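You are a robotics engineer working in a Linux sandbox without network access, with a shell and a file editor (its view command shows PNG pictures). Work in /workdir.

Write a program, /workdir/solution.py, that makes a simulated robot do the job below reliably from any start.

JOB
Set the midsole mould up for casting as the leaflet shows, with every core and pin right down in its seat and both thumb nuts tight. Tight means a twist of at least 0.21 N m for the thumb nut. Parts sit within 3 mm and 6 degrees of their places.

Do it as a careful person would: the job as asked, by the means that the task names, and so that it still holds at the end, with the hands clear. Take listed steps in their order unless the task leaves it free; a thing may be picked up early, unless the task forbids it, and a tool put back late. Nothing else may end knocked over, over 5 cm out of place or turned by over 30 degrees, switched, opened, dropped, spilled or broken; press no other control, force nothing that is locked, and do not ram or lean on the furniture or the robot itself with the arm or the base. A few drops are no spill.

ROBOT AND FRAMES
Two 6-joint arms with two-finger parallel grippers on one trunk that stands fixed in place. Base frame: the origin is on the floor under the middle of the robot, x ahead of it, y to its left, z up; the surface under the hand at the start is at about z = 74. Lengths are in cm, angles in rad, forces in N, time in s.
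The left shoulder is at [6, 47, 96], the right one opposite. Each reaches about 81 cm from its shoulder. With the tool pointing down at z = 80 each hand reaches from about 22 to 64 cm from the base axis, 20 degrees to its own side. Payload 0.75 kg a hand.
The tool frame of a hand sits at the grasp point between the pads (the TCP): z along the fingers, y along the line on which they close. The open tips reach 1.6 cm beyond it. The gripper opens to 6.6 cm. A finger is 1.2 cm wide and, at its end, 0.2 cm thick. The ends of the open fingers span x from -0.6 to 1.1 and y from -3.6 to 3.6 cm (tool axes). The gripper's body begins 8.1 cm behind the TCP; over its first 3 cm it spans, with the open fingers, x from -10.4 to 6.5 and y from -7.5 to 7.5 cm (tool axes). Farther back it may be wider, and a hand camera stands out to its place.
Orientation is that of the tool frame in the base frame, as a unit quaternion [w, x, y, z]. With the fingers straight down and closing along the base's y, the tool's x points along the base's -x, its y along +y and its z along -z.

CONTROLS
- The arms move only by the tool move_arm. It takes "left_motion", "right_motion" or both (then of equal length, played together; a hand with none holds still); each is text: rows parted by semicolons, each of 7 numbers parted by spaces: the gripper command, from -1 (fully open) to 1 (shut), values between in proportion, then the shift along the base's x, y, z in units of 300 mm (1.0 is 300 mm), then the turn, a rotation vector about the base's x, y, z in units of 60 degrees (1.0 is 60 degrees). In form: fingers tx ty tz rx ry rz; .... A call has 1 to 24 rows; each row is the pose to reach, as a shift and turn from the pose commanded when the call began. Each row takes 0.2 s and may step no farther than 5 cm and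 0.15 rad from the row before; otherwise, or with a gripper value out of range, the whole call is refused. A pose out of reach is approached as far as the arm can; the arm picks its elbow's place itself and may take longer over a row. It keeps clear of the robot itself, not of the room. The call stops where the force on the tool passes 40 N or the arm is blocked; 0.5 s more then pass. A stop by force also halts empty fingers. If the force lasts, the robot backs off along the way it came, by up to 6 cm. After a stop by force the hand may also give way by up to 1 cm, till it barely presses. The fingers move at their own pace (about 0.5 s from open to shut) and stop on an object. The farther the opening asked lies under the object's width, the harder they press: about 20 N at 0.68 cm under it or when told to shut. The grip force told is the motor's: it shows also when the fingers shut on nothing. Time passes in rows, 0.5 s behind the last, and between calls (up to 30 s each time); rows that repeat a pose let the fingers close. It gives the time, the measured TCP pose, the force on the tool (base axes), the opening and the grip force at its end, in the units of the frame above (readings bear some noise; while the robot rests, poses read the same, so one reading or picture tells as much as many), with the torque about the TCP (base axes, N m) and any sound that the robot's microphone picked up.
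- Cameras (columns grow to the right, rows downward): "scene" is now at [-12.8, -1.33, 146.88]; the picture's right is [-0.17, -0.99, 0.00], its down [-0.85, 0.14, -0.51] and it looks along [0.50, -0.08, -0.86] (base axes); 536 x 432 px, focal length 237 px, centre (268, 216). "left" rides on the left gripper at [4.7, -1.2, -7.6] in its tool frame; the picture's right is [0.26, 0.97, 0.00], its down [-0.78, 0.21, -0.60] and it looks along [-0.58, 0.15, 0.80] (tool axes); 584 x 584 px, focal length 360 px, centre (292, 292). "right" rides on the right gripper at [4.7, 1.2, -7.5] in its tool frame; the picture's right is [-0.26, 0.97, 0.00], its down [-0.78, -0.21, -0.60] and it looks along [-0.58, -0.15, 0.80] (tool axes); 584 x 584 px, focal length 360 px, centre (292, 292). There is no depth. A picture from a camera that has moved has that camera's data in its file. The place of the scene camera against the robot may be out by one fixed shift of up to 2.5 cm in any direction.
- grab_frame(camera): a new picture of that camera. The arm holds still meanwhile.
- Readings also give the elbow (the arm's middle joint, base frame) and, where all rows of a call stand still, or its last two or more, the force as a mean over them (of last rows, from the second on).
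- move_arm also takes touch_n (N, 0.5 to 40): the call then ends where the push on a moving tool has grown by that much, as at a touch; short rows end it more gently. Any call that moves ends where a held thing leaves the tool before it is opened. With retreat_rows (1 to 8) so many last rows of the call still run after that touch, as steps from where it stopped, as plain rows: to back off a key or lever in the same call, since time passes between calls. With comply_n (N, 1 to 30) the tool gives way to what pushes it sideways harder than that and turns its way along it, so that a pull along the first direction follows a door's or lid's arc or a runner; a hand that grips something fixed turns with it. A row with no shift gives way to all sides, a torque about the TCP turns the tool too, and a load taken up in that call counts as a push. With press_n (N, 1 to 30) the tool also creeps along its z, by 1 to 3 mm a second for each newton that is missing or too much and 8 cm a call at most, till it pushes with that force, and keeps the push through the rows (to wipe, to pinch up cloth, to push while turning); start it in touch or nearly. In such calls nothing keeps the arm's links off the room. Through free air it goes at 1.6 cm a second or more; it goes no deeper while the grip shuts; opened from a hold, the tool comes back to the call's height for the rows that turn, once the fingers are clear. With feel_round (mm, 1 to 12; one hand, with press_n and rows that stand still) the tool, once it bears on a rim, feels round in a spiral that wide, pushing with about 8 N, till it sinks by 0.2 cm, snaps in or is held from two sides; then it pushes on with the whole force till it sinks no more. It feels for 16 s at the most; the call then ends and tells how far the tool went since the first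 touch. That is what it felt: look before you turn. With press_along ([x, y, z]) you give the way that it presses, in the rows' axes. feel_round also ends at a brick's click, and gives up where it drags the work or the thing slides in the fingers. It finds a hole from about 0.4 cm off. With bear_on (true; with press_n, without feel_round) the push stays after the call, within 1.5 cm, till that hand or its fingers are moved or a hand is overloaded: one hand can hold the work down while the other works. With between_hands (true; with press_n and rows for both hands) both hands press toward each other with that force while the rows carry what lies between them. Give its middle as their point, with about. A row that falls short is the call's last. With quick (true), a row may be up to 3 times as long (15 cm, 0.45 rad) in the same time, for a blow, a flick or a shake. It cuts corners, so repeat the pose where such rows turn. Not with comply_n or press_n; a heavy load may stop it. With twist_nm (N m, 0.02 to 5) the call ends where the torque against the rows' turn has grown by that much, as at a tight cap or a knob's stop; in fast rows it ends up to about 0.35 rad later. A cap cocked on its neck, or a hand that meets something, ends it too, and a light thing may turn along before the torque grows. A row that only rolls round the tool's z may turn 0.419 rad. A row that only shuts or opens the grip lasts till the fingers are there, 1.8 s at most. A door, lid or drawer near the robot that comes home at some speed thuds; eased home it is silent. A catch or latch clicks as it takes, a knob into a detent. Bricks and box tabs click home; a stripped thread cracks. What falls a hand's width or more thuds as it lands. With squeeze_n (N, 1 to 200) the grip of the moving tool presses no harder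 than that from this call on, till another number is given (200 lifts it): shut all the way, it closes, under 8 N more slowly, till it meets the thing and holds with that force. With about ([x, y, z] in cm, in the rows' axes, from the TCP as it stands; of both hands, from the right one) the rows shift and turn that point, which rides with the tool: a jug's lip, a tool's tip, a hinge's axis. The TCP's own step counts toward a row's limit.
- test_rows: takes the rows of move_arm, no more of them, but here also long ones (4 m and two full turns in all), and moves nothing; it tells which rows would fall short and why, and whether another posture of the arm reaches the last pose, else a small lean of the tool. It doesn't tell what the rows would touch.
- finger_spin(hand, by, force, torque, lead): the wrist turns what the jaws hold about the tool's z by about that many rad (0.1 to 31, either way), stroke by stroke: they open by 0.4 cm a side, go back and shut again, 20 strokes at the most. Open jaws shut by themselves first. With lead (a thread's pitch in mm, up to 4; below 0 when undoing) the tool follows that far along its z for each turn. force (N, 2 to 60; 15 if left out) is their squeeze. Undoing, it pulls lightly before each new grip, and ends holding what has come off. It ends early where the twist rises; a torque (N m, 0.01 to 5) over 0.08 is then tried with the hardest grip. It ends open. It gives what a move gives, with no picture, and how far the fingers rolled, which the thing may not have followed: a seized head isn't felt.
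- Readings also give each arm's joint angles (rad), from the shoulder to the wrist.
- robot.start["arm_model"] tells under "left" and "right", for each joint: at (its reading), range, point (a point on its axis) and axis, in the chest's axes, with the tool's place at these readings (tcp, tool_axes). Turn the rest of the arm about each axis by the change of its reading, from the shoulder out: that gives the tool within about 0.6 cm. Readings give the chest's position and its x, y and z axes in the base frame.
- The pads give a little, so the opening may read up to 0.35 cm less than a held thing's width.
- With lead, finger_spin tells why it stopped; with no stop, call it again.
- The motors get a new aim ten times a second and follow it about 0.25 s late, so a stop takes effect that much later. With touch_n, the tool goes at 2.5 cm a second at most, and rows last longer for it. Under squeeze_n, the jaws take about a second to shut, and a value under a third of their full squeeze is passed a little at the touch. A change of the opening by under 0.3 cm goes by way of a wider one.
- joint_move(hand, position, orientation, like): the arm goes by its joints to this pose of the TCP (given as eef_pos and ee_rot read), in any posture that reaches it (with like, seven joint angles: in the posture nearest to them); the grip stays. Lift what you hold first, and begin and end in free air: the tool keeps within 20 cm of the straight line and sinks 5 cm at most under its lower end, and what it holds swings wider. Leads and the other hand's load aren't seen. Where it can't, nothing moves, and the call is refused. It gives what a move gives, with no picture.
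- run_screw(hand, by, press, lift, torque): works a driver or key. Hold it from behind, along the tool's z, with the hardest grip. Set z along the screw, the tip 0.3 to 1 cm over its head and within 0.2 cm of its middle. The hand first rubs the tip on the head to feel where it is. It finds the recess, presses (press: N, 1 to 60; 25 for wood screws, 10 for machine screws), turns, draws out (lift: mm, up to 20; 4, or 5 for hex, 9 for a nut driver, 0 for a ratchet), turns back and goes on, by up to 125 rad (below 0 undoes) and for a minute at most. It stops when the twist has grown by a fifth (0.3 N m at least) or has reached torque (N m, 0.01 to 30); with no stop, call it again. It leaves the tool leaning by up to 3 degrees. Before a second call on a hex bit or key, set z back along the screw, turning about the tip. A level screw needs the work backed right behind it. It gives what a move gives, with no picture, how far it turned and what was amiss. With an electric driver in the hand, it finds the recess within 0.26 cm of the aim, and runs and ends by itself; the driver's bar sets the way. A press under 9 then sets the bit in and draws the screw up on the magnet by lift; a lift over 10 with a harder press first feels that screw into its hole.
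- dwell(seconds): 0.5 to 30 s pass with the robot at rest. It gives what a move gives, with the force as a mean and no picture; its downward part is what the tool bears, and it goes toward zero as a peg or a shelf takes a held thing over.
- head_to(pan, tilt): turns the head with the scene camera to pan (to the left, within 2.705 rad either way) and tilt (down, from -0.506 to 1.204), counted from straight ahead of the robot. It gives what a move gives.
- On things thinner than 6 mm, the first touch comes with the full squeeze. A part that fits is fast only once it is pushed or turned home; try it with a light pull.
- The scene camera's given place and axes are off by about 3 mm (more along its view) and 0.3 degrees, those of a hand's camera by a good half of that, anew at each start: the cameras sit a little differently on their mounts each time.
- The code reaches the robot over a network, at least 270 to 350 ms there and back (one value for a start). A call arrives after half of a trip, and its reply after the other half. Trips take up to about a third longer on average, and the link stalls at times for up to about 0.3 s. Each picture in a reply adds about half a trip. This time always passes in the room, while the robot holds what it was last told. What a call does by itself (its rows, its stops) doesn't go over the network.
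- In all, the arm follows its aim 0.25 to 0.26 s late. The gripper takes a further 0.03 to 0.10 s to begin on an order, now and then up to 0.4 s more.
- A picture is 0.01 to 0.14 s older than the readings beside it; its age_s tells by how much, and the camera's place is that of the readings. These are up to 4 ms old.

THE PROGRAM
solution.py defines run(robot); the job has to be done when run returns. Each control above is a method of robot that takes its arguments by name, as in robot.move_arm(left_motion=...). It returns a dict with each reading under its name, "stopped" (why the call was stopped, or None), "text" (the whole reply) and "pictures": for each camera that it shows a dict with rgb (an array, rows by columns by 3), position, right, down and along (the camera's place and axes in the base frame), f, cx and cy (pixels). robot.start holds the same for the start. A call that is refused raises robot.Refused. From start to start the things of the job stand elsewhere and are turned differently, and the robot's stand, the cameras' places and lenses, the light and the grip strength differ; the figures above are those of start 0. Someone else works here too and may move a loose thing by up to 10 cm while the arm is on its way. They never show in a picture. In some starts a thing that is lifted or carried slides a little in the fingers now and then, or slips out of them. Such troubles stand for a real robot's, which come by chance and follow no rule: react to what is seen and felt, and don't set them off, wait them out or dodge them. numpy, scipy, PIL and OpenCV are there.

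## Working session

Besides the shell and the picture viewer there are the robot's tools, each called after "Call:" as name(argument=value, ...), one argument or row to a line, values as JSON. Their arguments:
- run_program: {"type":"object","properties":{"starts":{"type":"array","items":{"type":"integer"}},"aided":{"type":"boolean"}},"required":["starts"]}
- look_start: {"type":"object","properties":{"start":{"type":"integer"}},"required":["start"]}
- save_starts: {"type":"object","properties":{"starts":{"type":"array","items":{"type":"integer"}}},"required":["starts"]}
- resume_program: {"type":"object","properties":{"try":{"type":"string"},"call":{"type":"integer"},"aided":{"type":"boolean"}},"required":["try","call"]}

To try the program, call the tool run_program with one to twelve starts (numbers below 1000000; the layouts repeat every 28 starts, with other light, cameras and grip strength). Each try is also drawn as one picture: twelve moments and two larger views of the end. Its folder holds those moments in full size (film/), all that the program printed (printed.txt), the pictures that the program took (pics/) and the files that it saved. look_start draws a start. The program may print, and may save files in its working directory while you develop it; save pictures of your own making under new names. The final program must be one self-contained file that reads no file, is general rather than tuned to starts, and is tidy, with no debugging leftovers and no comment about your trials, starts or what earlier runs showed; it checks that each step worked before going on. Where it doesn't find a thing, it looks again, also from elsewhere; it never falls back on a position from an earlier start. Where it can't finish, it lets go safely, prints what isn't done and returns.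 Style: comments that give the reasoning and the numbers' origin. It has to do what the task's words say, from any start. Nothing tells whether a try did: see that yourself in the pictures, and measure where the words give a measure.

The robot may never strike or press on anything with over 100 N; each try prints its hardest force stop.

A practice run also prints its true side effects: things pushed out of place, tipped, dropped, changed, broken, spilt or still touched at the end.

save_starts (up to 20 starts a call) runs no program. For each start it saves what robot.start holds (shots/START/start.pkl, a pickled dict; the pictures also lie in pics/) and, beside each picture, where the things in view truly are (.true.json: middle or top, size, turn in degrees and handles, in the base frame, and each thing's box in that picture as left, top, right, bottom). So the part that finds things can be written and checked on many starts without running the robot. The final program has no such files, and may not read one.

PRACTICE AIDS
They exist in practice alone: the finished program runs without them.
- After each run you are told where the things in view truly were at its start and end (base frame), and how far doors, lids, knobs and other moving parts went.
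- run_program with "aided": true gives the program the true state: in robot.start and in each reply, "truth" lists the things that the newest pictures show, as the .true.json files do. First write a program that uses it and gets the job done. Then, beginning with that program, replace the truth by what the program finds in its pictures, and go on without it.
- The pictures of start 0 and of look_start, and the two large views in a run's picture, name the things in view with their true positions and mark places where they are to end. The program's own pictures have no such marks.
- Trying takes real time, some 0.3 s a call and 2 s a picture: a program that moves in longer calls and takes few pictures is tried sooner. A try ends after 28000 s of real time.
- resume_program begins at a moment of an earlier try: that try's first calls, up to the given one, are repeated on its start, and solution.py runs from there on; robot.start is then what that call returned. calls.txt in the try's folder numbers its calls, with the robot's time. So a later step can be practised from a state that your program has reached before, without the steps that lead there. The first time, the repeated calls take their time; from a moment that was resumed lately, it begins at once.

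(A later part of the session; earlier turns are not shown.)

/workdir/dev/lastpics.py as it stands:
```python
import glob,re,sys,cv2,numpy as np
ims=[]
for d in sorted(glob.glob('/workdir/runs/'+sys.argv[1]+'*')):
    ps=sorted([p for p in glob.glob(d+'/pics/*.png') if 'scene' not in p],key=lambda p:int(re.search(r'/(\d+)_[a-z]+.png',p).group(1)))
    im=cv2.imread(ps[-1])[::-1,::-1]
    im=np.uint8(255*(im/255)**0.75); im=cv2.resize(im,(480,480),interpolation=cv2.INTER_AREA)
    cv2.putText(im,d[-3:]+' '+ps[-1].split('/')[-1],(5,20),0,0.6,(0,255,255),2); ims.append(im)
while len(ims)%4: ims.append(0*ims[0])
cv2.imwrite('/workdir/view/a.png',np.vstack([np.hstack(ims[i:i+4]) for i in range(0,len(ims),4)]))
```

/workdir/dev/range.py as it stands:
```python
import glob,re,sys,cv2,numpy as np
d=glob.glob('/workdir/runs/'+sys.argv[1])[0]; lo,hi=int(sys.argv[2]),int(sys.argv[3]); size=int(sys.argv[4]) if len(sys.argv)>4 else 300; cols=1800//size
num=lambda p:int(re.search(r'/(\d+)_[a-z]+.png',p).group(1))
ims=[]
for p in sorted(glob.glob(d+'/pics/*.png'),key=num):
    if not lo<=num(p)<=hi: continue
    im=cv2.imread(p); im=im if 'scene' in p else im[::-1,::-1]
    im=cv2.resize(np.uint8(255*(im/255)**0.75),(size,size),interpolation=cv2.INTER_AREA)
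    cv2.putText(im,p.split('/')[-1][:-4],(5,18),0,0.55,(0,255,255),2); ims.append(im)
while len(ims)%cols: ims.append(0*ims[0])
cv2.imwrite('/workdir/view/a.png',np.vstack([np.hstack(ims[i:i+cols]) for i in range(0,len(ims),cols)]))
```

```bash
cd /workdir; python3 dev/lastpics.py 046_; cp view/a.png view/toe046.png; python3 dev/seatpics.py 046_; cp view/a.png view/arch046.png; cp view/b.png view/heel046.png; ls runs/046_start556/pics/*.png | sed 's/.*\///' | tail -45 | tr '\n' ' '; tail -130 runs/046_start556/calls.txt | awk '{printf "%s %s %s; ", $1,$2,$4}'
```

```text
227_right.png 230_right.png 242_right.png 244_right.png 248_right.png 250_right.png 255_right.png 258_right.png 269_right.png 271_right.png 276_left.png 278_left.png 280_left.png 282_left.png 290_left.png 292_left.png 294_left.png 353_right.png 360_scene.png 362_right.png 366_right.png 370_right.png 375_right.png 377_right.png 381_scene.png 383_right.png 387_right.png 391_right.png 395_right.png 400_right.png 402_right.png 406_scene.png 408_right.png 412_right.png 416_right.png 420_right.png 422_right.png 427_scene.png 429_right.png 433_right.png 437_right.png 441_right.png 443_right.png 448_scene.png 450_right.png 273 634.8 move_arm; 274 639.9 move_arm; 275 645.0 move_arm; 276 649.4 move_arm; 277 654.5 move_arm; 278 659.2 move_arm; 279 663.6 move_arm; 280 668.5 move_arm; 281 670.4 move_arm; 282 674.7 move_arm; 283 679.1 move_arm; 284 683.4 move_arm; 285 688.5 move_arm; 286 693.0 move_arm; 287 697.2 move_arm; 288 701.9 move_arm; 289 706.8 move_arm; 290 711.3 move_arm; 291 715.7 move_arm; 292 720.8 move_arm; 293 725.5 move_arm; 294 730.3 move_arm; 295 734.9 move_arm; 296 739.8 move_arm; 297 744.7 move_arm; 298 746.4 move_arm; 299 747.8 move_arm; 300 751.0 move_arm; 301 762.7 move_arm; 302 765.1 move_arm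; 303 770.8 move_arm; 304 773.5 move_arm; 305 773.8 grab_frame; 306 775.8 move_arm; 307 778.2 move_arm; 308 784.3 move_arm; 309 786.3 move_arm; 310 787.7 head_to; 311 788.0 grab_frame; 312 794.6 move_arm; 313 794.9 grab_frame; 314 801.9 move_arm; 315 804.3 move_arm; 316 807.2 move_arm; 317 807.5 grab_frame; 318 814.5 move_arm; 319 817.0 move_arm; 320 818.9 move_arm; 321 819.4 grab_frame; 322 826.5 move_arm; 323 829.0 move_arm; 324 831.2 move_arm; 325 831.6 grab_frame; 326 835.7 move_arm; 327 836.0 grab_frame; 328 843.5 move_arm; 329 844.7 move_arm; 330 846.0 head_to; 331 846.4 grab_frame; 332 853.2 move_arm; 333 853.6 grab_frame; 334 861.0 move_arm; 335 863.4 move_arm; 336 866.4 move_arm; 337 866.8 grab_frame; 338 874.0 move_arm; 339 876.4 move_arm; 340 878.2 move_arm; 341 878.6 grab_frame; 342 885.8 move_arm; 343 888.6 move_arm; 344 890.5 move_arm; 345 890.9 grab_frame; 346 898.2 move_arm; 347 900.7 move_arm; 348 902.8 move_arm; 349 903.1 grab_frame; 350 907.1 move_arm; 351 907.4 grab_frame; 352 914.9 move_arm; 353 916.1 move_arm; 354 917.5 head_to; 355 917.8 grab_frame; 356 924.4 move_arm; 357 924.7 grab_frame; 358 932.2 move_arm; 359 934.8 move_arm; 360 937.0 move_arm; 361 937.3 grab_frame; 362 943.5 move_arm; 363 946.0 move_arm; 364 948.5 move_arm; 365 948.9 grab_frame; 366 956.3 move_arm; 367 958.8 move_arm; 368 960.9 move_arm; 369 961.3 grab_frame; 370 965.5 move_arm; 371 965.9 grab_frame; 372 973.3 move_arm; 373 974.3 move_arm; 374 975.7 head_to; 375 976.0 grab_frame; 376 983.2 move_arm; 377 983.6 grab_frame; 378 991.2 move_arm; 379 993.7 move_arm; 380 996.6 move_arm; 381 996.9 grab_frame; 382 1004.5 move_arm; 383 1006.9 move_arm; 384 1008.8 move_arm; 385 1009.2 grab_frame; 386 1016.7 move_arm; 387 1019.3 move_arm; 388 1021.6 move_arm; 389 1021.9 grab_frame; 390 1025.9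 move_arm; 391 1026.4 grab_frame; 392 1033.8 move_arm; 393 1035.0 move_arm; 394 1036.4 head_to; 395 1036.7 grab_frame; 396 1043.8 move_arm; 397 1044.1 grab_frame; 398 1051.6 move_arm; 399 1054.1 move_arm; 400 1055.5 move_arm; 401 1058.0 move_arm; 402 1063.0 move_arm; 
```

```bash
cd /workdir; python3 dev/range.py 046_start556 286 402 450; cp view/a.png view/r3.png
```

```text
(no output)
```

View /workdir/view/toe046.png

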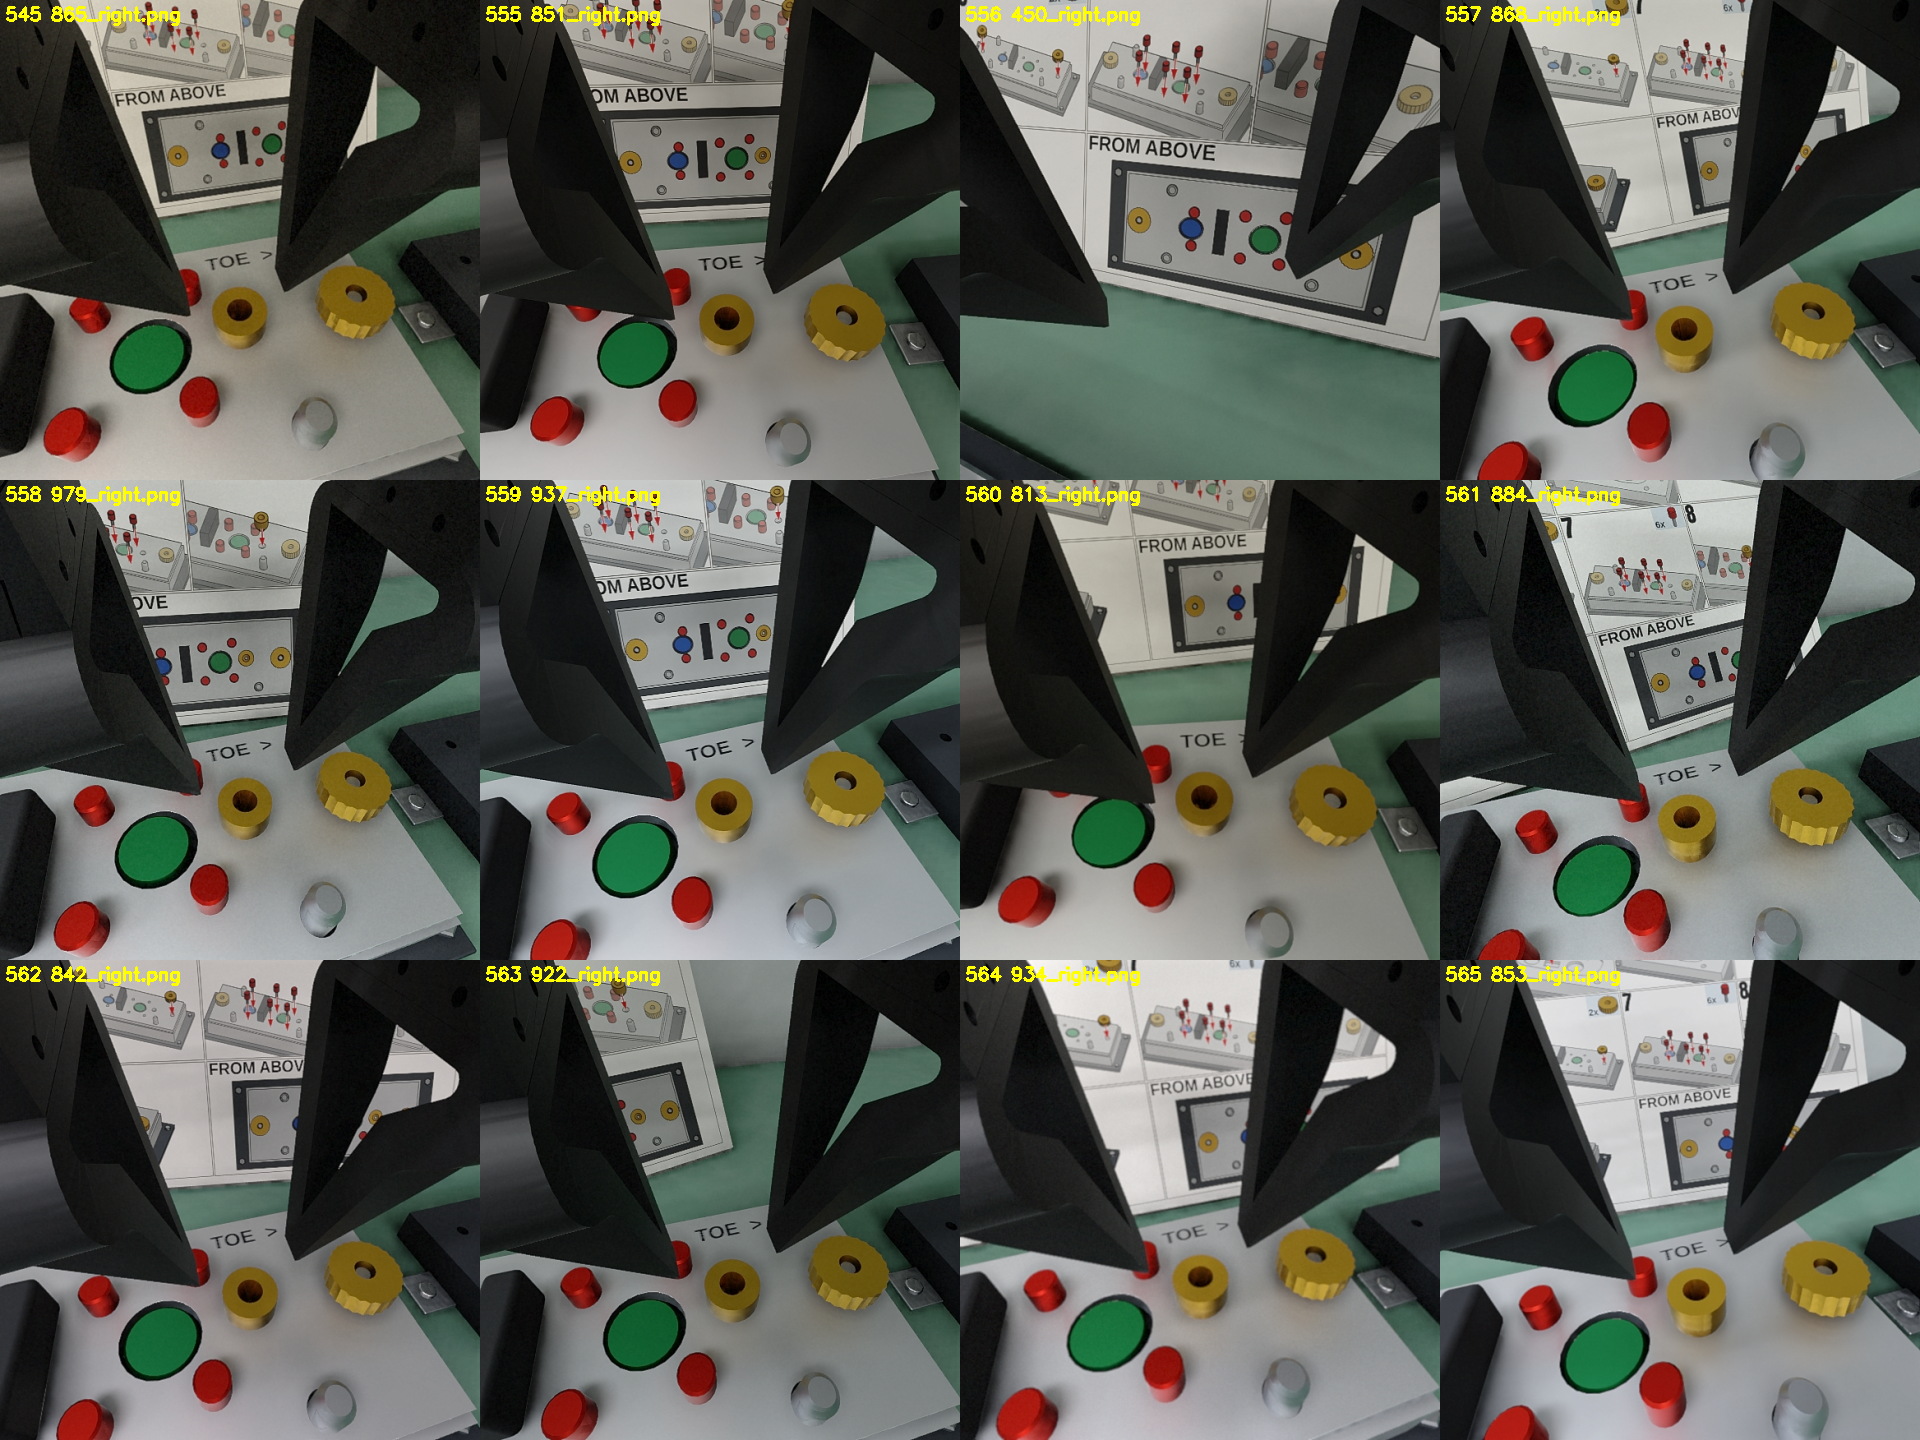

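View /workdir/view/arch046.png

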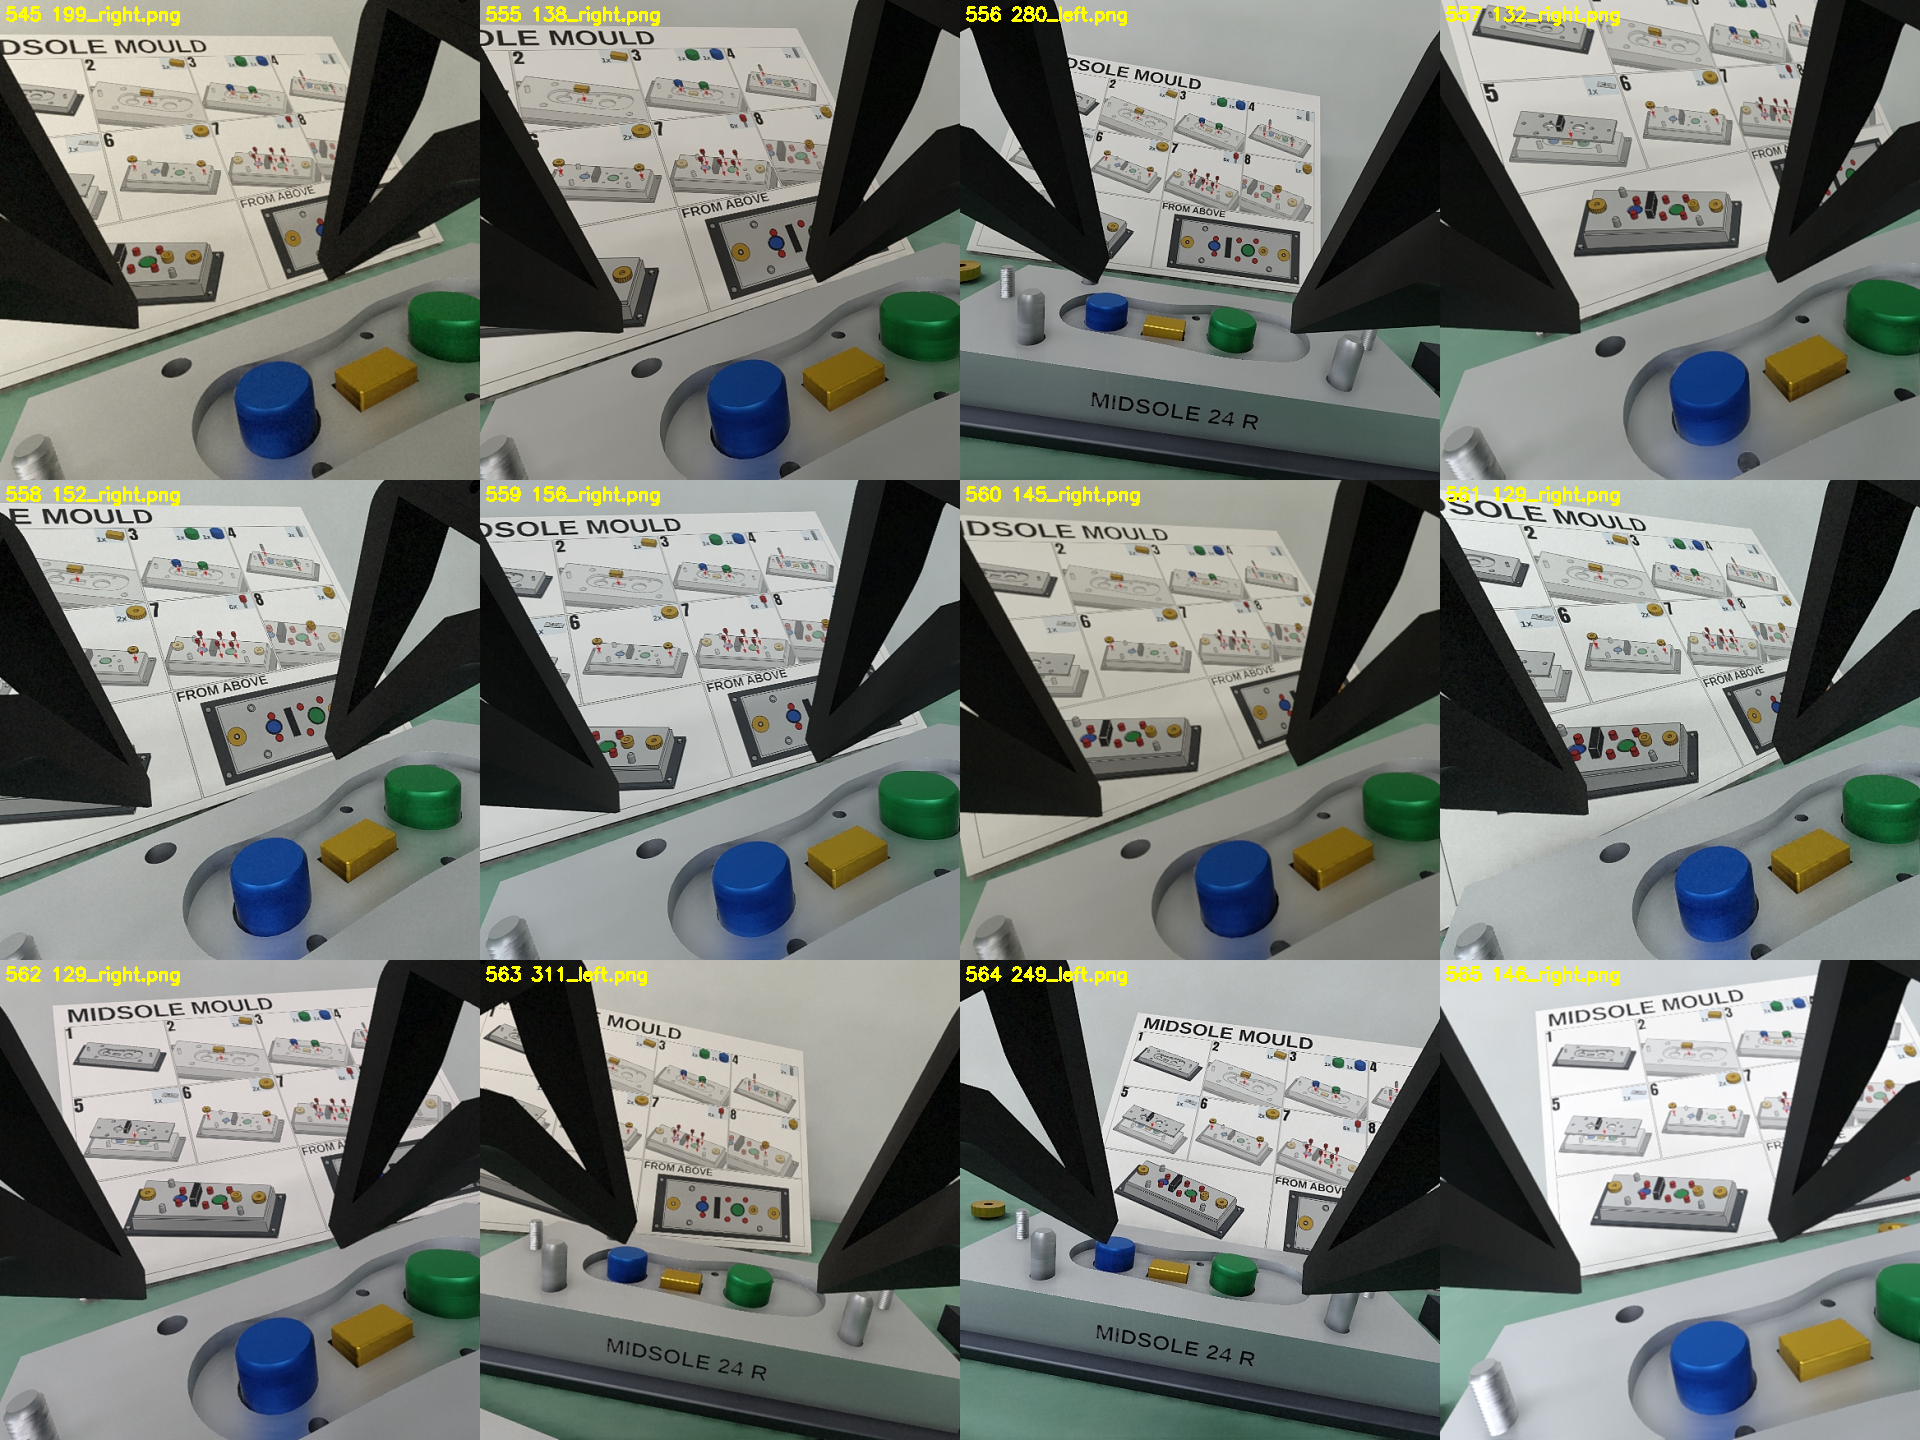

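View /workdir/view/heel046.png

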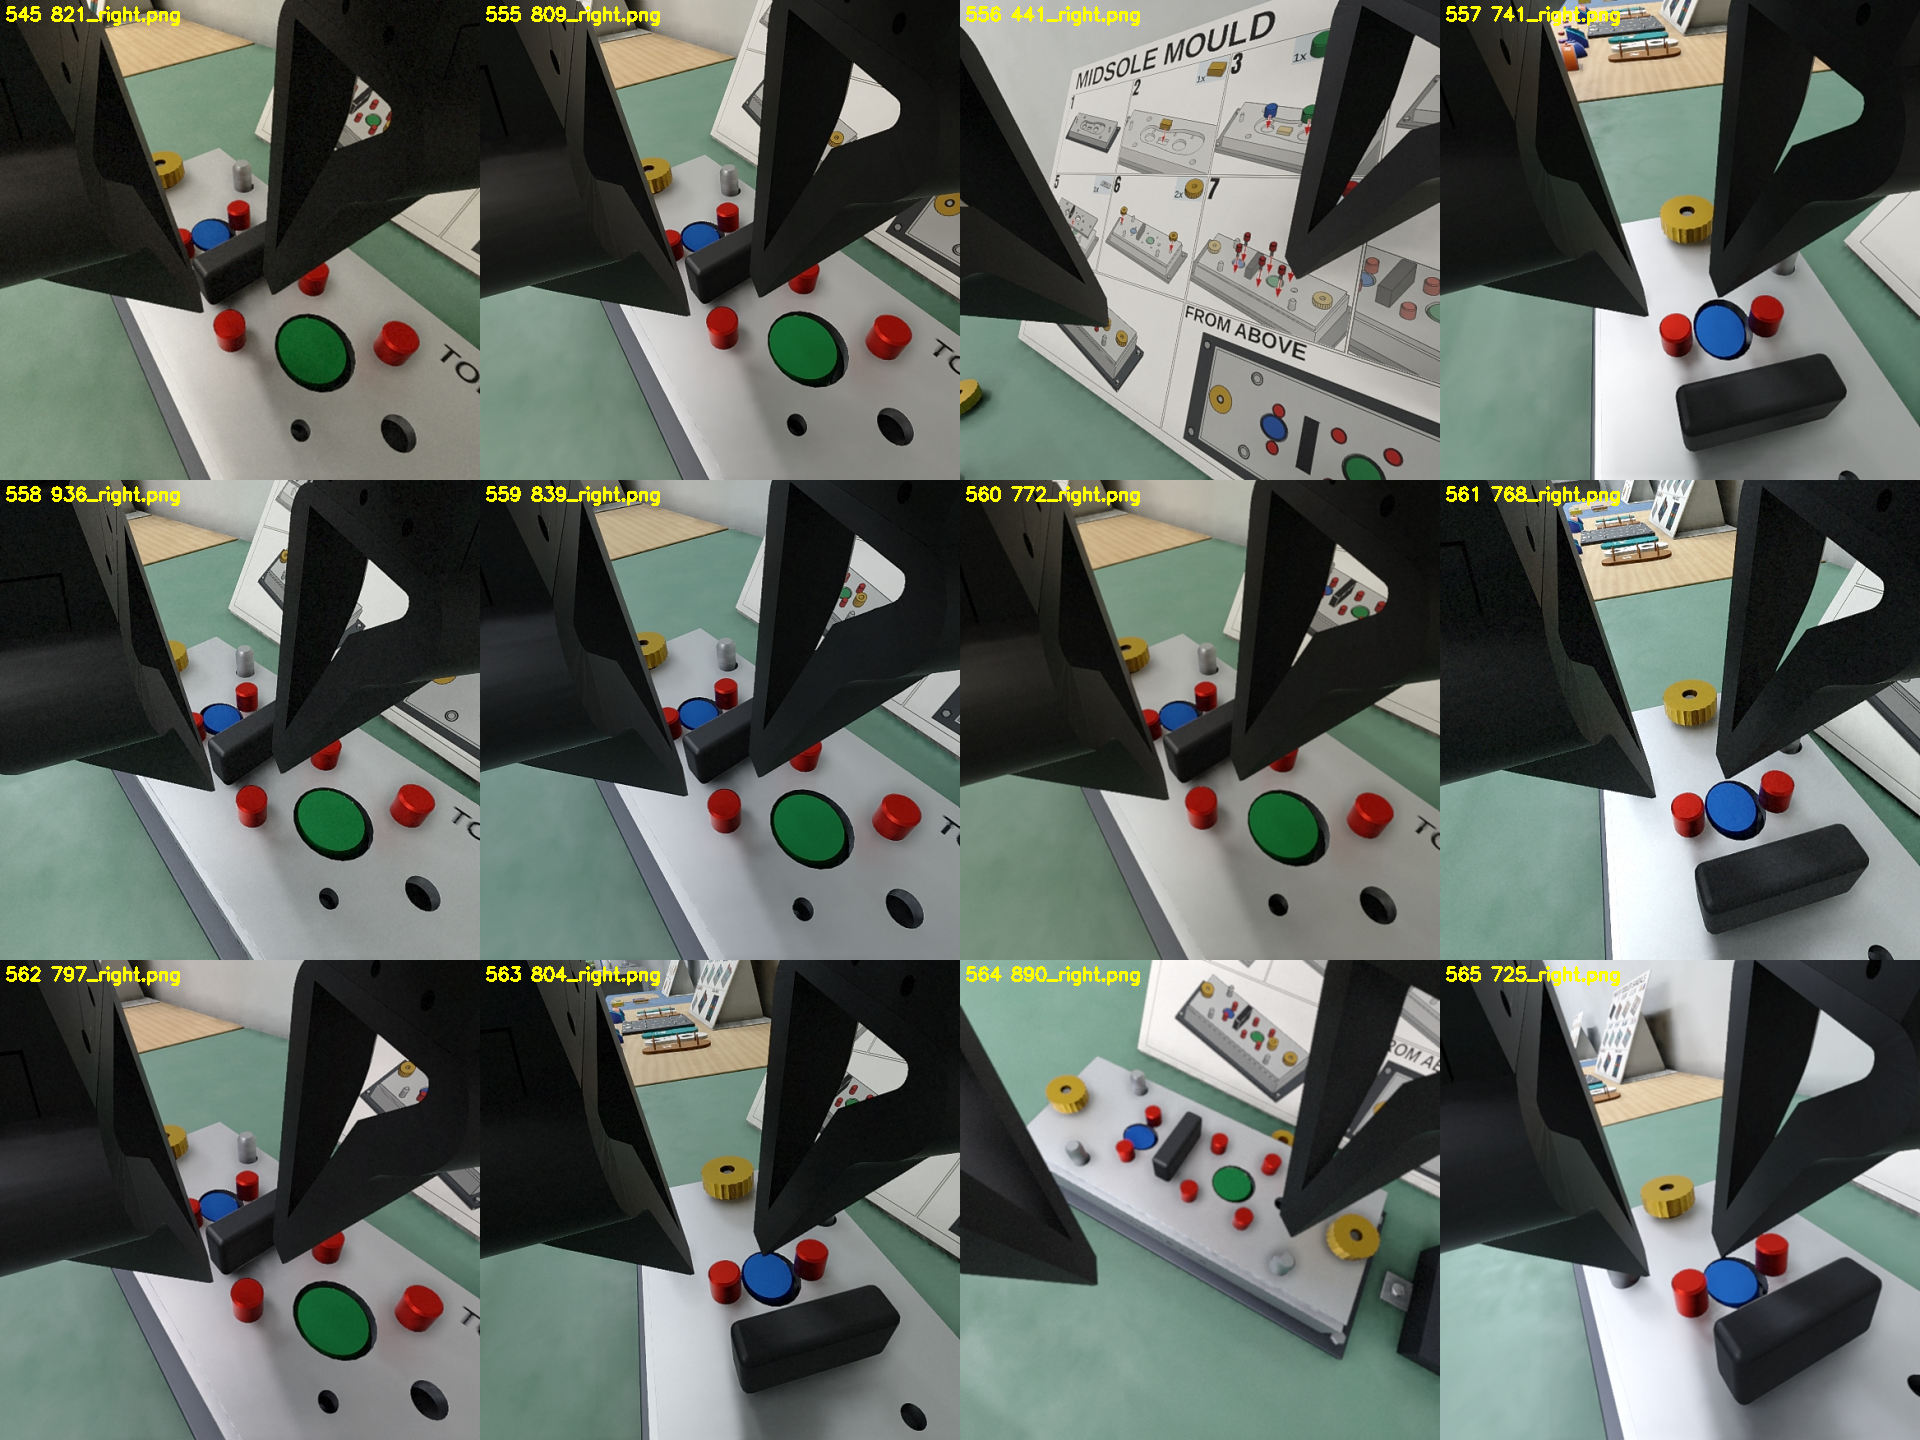

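View /workdir/view/r3.png

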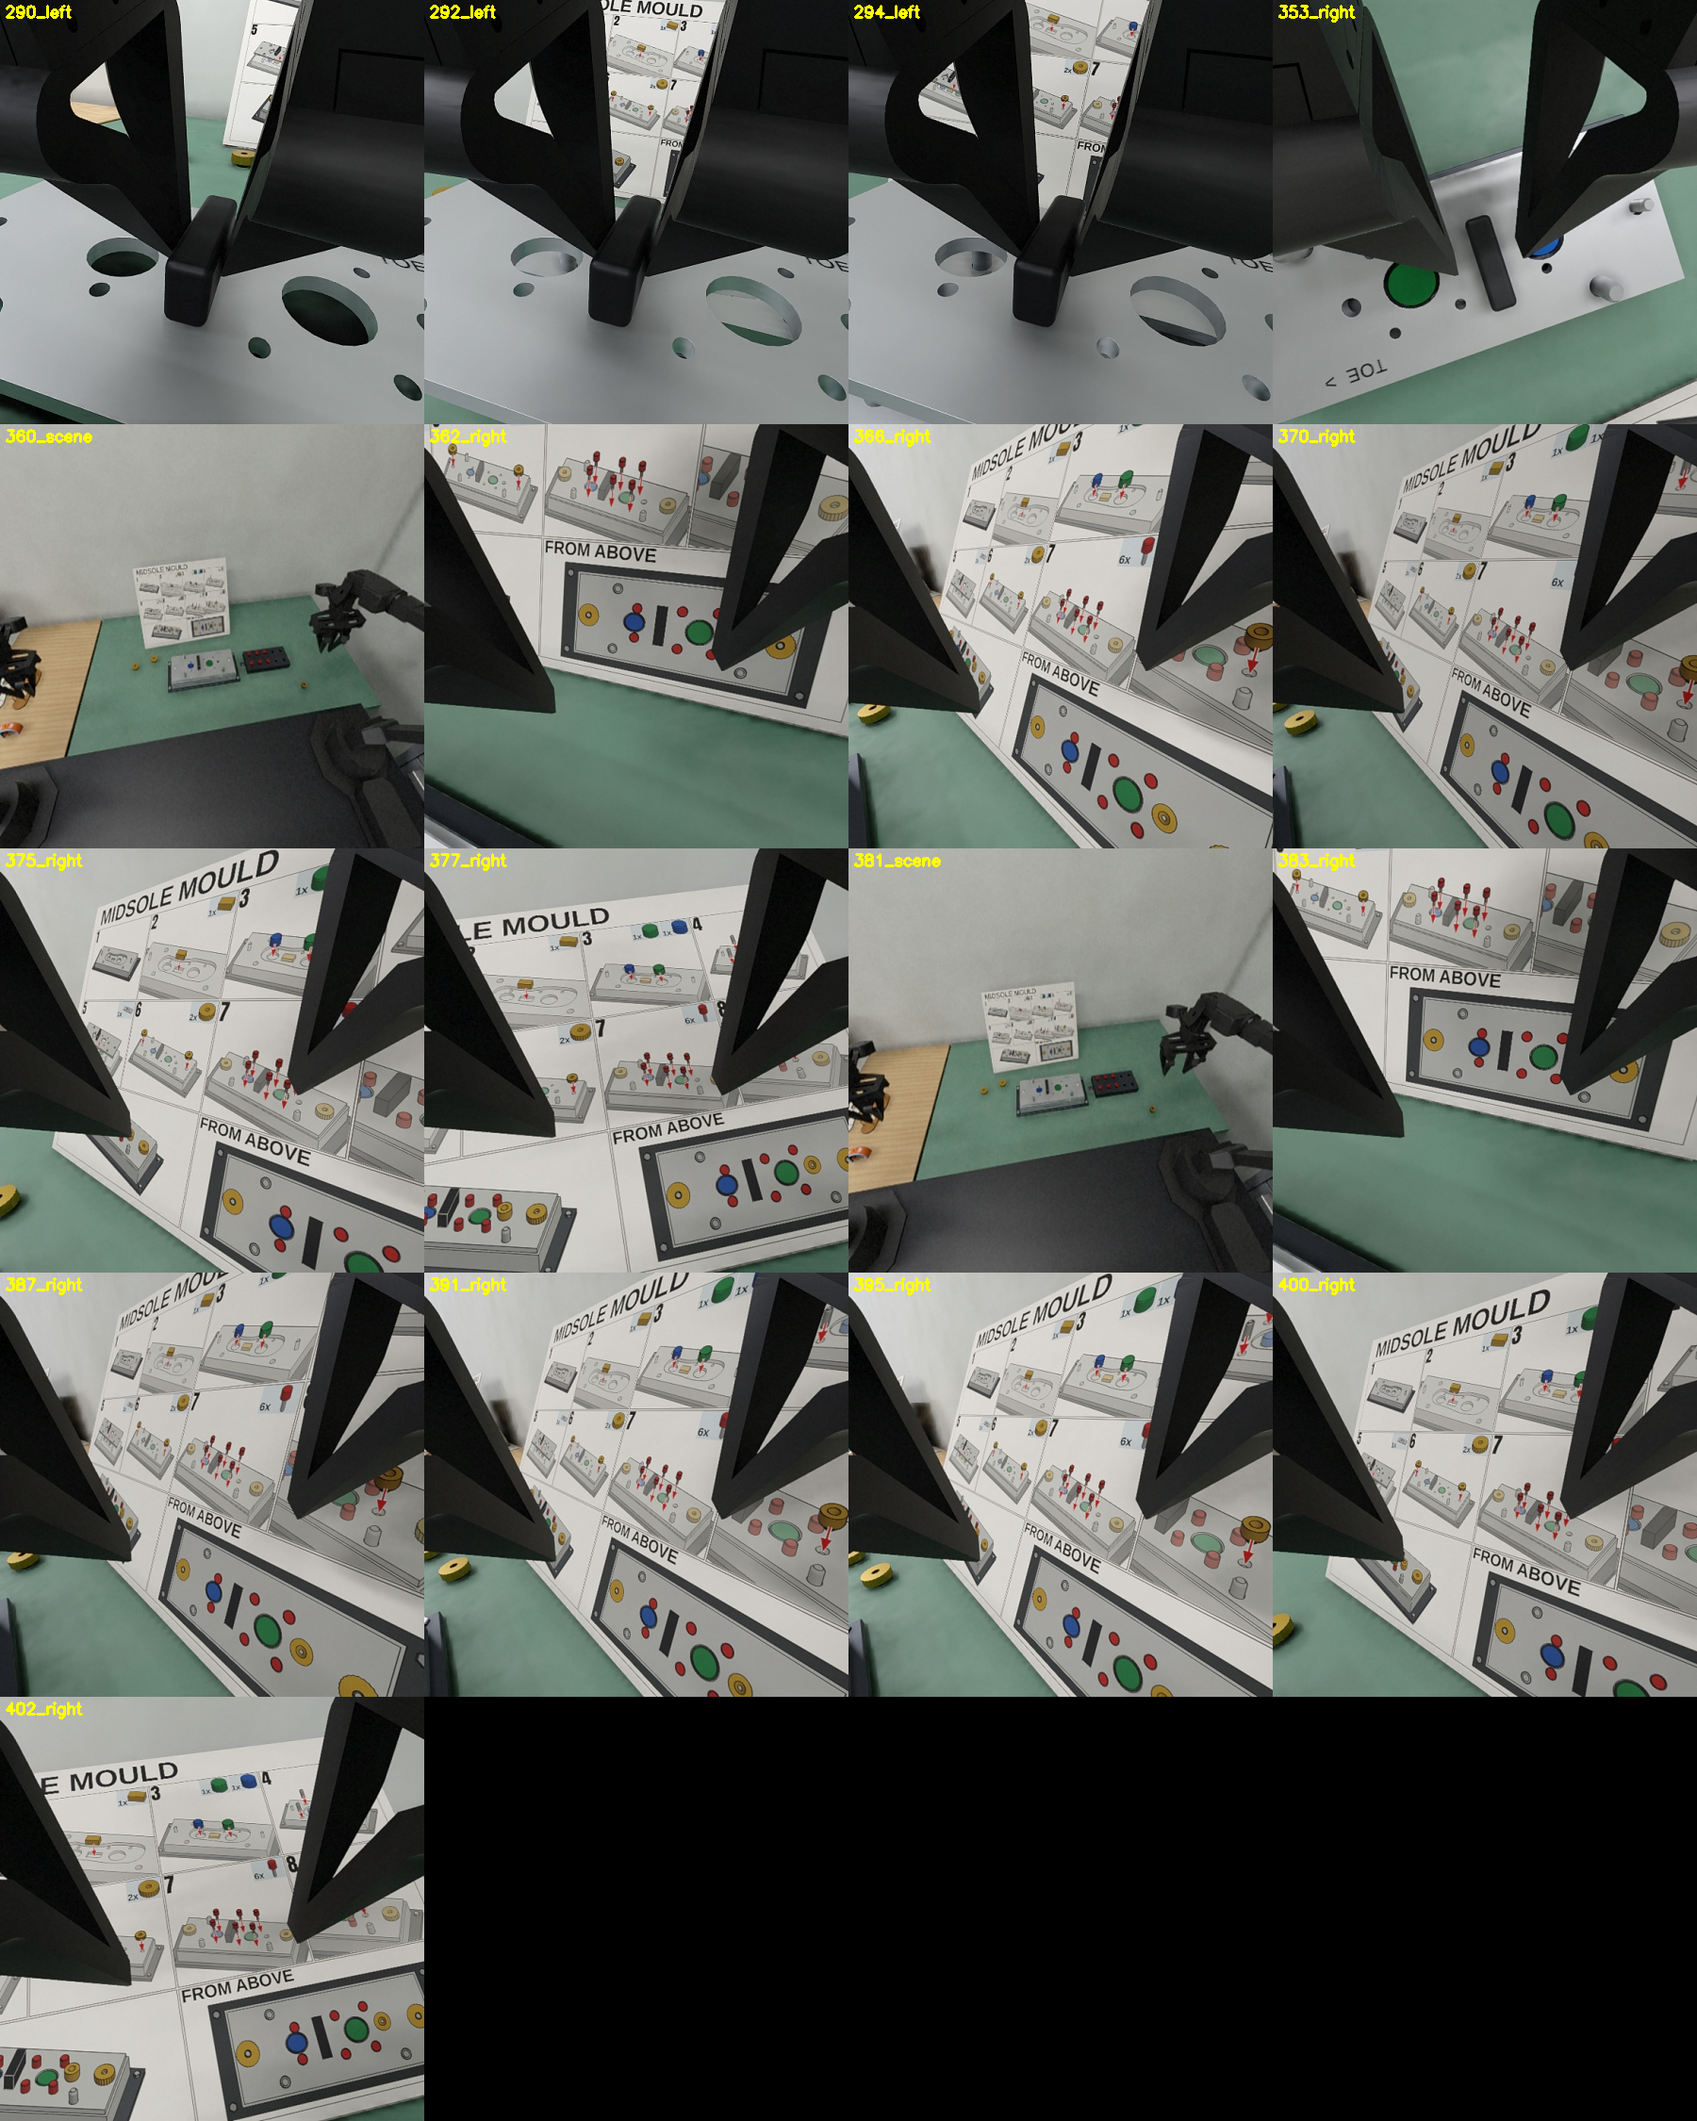

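```bash
cd /workdir; grep -n "def overloaded" -B1 -A8 src/40_arm.py; grep -n "def check_load" -A14 src/40_arm.py; grep -n "def grip" -A18 src/40_arm.py; sed -n 240,306p runs/046_start556/calls.txt | awk '{printf "%s %s %s; ", $1,$2,$4}'; ls -l --time-style=full-iso runs/046_start*/printed.txt | awk '{print $7,$9}'
```

```text
129-    @property
130:    def overloaded(self):
131-        return self.load is not None and self.load.kind is PLATE and self.outreach(self.q) > self.LIFTING_REACH + 2
132-
133-    def lowered(self, T):
134-        """T, or as far under it as it takes to get there without raising a shoulder that is overloaded."""
135-        while self.overloaded and self.joints_for(T)[1] < self.q[1] - 0.003:
136-            T = raised(T, -0.05)
137-        return T
138-
341:    def check_load(self):
342-        if self.slipped:
343-            raise Setback(f"the {self.load.kind.name} has slipped out")
333:    def grip(self, opening):
334-        self.opening = opening
335-        self.send([np.zeros(6)], 2)
336-
337-    @property
338-    def slipped(self):
339-        return self.load is not None and self.width < self.load_width - 0.5
340-
341-    def check_load(self):
342-        if self.slipped:
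343-            raise Setback(f"the {self.load.kind.name} has slipped out")
240 523.7 move_arm; 241 524.1 grab_frame; 242 527.4 move_arm; 243 529.1 move_arm; 244 530.6 move_arm; 245 532.1 move_arm; 246 533.7 move_arm; 247 536.3 move_arm; 248 536.6 grab_frame; 249 542.4 move_arm; 250 542.7 grab_frame; 251 546.2 move_arm; 252 546.7 grab_frame; 253 549.3 move_arm; 254 551.6 move_arm; 255 555.9 move_arm; 256 557.7 move_arm; 257 562.7 move_arm; 258 567.2 move_arm; 259 572.1 move_arm; 260 577.2 move_arm; 261 582.1 move_arm; 262 587.0 move_arm; 263 591.8 move_arm; 264 596.5 move_arm; 265 601.2 move_arm; 266 606.1 move_arm; 267 610.8 move_arm; 268 615.3 move_arm; 269 617.1 move_arm; 270 621.4 move_arm; 271 625.7 move_arm; 272 630.1 move_arm; 273 634.8 move_arm; 274 639.9 move_arm; 275 645.0 move_arm; 276 649.4 move_arm; 277 654.5 move_arm; 278 659.2 move_arm; 279 663.6 move_arm; 280 668.5 move_arm; 281 670.4 move_arm; 282 674.7 move_arm; 283 679.1 move_arm; 284 683.4 move_arm; 285 688.5 move_arm; 286 693.0 move_arm; 287 697.2 move_arm; 288 701.9 move_arm; 289 706.8 move_arm; 290 711.3 move_arm; 291 715.7 move_arm; 292 720.8 move_arm; 293 725.5 move_arm; 294 730.3 move_arm; 295 734.9 move_arm; 296 739.8 move_arm; 297 744.7 move_arm; 298 746.4 move_arm; 299 747.8 move_arm; 300 751.0 move_arm; 301 762.7 move_arm; 302 765.1 move_arm; 303 770.8 move_arm; 304 773.5 move_arm; 305 773.8 grab_frame; 306 775.8 move_arm; 17:45:24.370922260 runs/046_start545/printed.txt
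17:40:20.514768710 runs/046_start555/printed.txt
18:04:22.422871151 runs/046_start556/printed.txt
18:05:56.078866945 runs/046_start557/printed.txt
17:41:27.034504209 runs/046_start558/printed.txt
18:26:01.051660286 runs/046_start559/printed.txt
17:40:21.073589375 runs/046_start560/printed.txt
17:40:17.679844123 runs/046_start561/printed.txt
17:41:33.758932617 runs/046_start562/printed.txt
18:09:52.790856315 runs/046_start563/printed.txt
17:40:54.096934860 runs/046_start564/printed.txt
17:41:33.591219701 runs/046_start565/printed.txt
```

```bash
cd /workdir; for d in runs/046_start*; do echo $d $(ls -l --time-style=full-iso $d/film.png $d/calls.txt $d/pics/000_scene.png $(ls -t $d/pics/*.png | head -1) | awk '{print substr($7,1,8)}'); done; for r in 043 041 044; do for d in runs/${r}_start*; do echo $d $(ls -l --time-style=full-iso $d/solution.py $d/film.png 2>/dev/null | awk '{print substr($7,1,8)}'); done; done; ls -l --time-style=full-iso runs/0{3[6-9],40}_start*/{solution.py,film.png} | awk '{print substr($7,1,8),$9}' | sort | awk '{printf "%s %s; ",$1,$2}'
```

```text
runs/046_start545 00:00:00 00:00:00 00:00:00 00:00:00
runs/046_start555 00:00:00 00:00:00 00:00:00 00:00:00
runs/046_start556 00:00:00 00:00:00 00:00:00 00:00:00
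runs/046_start557 00:00:00 00:00:00 00:00:00 00:00:00
runs/046_start558 00:00:00 00:00:00 00:00:00 00:00:00
runs/046_start559 00:00:00 00:00:00 00:00:00 00:00:00
runs/046_start560 00:00:00 00:00:00 00:00:00 00:00:00
runs/046_start561 00:00:00 00:00:00 00:00:00 00:00:00
runs/046_start562 00:00:00 00:00:00 00:00:00 00:00:00
runs/046_start563 00:00:00 00:00:00 00:00:00 00:00:00
runs/046_start564 00:00:00 00:00:00 00:00:00 00:00:00
runs/046_start565 00:00:00 00:00:00 00:00:00 00:00:00
runs/043_start*
runs/041_start524 00:00:00 14:04:18
runs/041_start525 00:00:00 14:04:19
runs/041_start526 00:00:00 14:04:38
runs/041_start527 00:00:00 14:04:38
runs/041_start528 00:00:00 14:04:18
runs/041_start529 00:00:00 14:04:19
runs/041_start530 00:00:00 14:04:38
runs/041_start531 00:00:00 14:04:38
runs/044_start539 00:00:00 16:22:46
runs/044_start544 00:00:00 16:22:46
runs/044_start545 00:00:00 16:23:10
runs/044_start546 00:00:00 16:23:31
runs/044_start547 00:00:00 16:23:11
runs/044_start548 00:00:00 16:22:46
runs/044_start549 00:00:00 16:23:30
runs/044_start550 00:00:00 16:22:47
runs/044_start551 00:00:00 16:23:31
runs/044_start552 00:00:00 16:23:08
runs/044_start553 00:00:00 16:23:09
runs/044_start554 00:00:00 16:23:32
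00:00:00 runs/036_start512/film.png; 00:00:00 runs/036_start513/film.png; 00:00:00 runs/036_start514/film.png; 00:00:00 runs/036_start515/film.png; 00:00:00 runs/036_start516/film.png; 00:00:00 runs/036_start517/film.png; 00:00:00 runs/036_start518/film.png; 00:00:00 runs/036_start519/film.png; 00:00:00 runs/036_start520/film.png; 00:00:00 runs/036_start521/film.png; 00:00:00 runs/036_start522/film.png; 00:00:00 runs/036_start523/film.png; 00:00:00 runs/037_start16/film.png; 00:00:00 runs/037_start21/film.png; 00:00:00 runs/037_start309/film.png; 00:00:00 runs/037_start33/film.png; 00:00:00 runs/037_start512/film.png; 00:00:00 runs/037_start517/film.png; 00:00:00 runs/038_start309/film.png; 00:00:00 runs/038_start33/film.png; 00:00:00 runs/038_start502/film.png; 00:00:00 runs/038_start512/film.png; 00:00:00 runs/038_start515/film.png; 00:00:00 runs/038_start517/film.png; 00:00:00 runs/038_start521/film.png; 00:00:00 runs/038_start523/film.png; 00:00:00 runs/039_start502/film.png; 00:00:00 runs/040_start309/film.png; 00:00:00 runs/040_start502/film.png; 00:00:00 runs/040_start517/film.png; 00:00:00 runs/040_start523/film.png; 11:35:46 runs/036_start514/solution.py; 11:35:46 runs/036_start517/solution.py; 11:35:47 runs/036_start512/solution.py; 11:35:47 runs/036_start513/solution.py; 11:36:24 runs/036_start515/solution.py; 11:36:25 runs/036_start516/solution.py; 11:36:25 runs/036_start520/solution.py; 11:36:25 runs/036_start523/solution.py; 11:37:01 runs/036_start521/solution.py; 11:37:03 runs/036_start522/solution.py; 11:37:04 runs/036_start518/solution.py; 11:37:04 runs/036_start519/solution.py; 12:24:47 runs/037_start309/solution.py; 12:24:47 runs/037_start33/solution.py; 12:24:48 runs/037_start21/solution.py; 12:24:48 runs/037_start517/solution.py; 12:25:14 runs/037_start16/solution.py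; 12:25:15 runs/037_start512/solution.py; 12:31:25 runs/038_start521/solution.py; 12:31:27 runs/038_start512/solution.py; 12:31:27 runs/038_start515/solution.py; 12:31:28 runs/038_start33/solution.py; 12:31:58 runs/038_start309/solution.py; 12:32:02 runs/038_start502/solution.py; 12:32:02 runs/038_start517/solution.py; 12:32:02 runs/038_start523/solution.py; 12:51:54 runs/039_start33/solution.py; 12:51:54 runs/039_start512/solution.py; 12:51:55 runs/039_start309/solution.py; 12:51:55 runs/039_start515/solution.py; 12:52:13 runs/039_start523/solution.py; 12:52:14 runs/039_start502/solution.py; 12:52:15 runs/039_start517/solution.py; 12:52:15 runs/039_start521/solution.py; 13:49:20 runs/040_start523/solution.py; 13:49:21 runs/040_start309/solution.py; 13:49:22 runs/040_start502/solution.py; 13:49:22 runs/040_start517/solution.py; 
```

Call:
save_starts(
  starts=[556],
)

```text
shots/556: start.pkl, pics/000_scene.true.json, pics/000_right.true.json, pics/000_left.true.json
```

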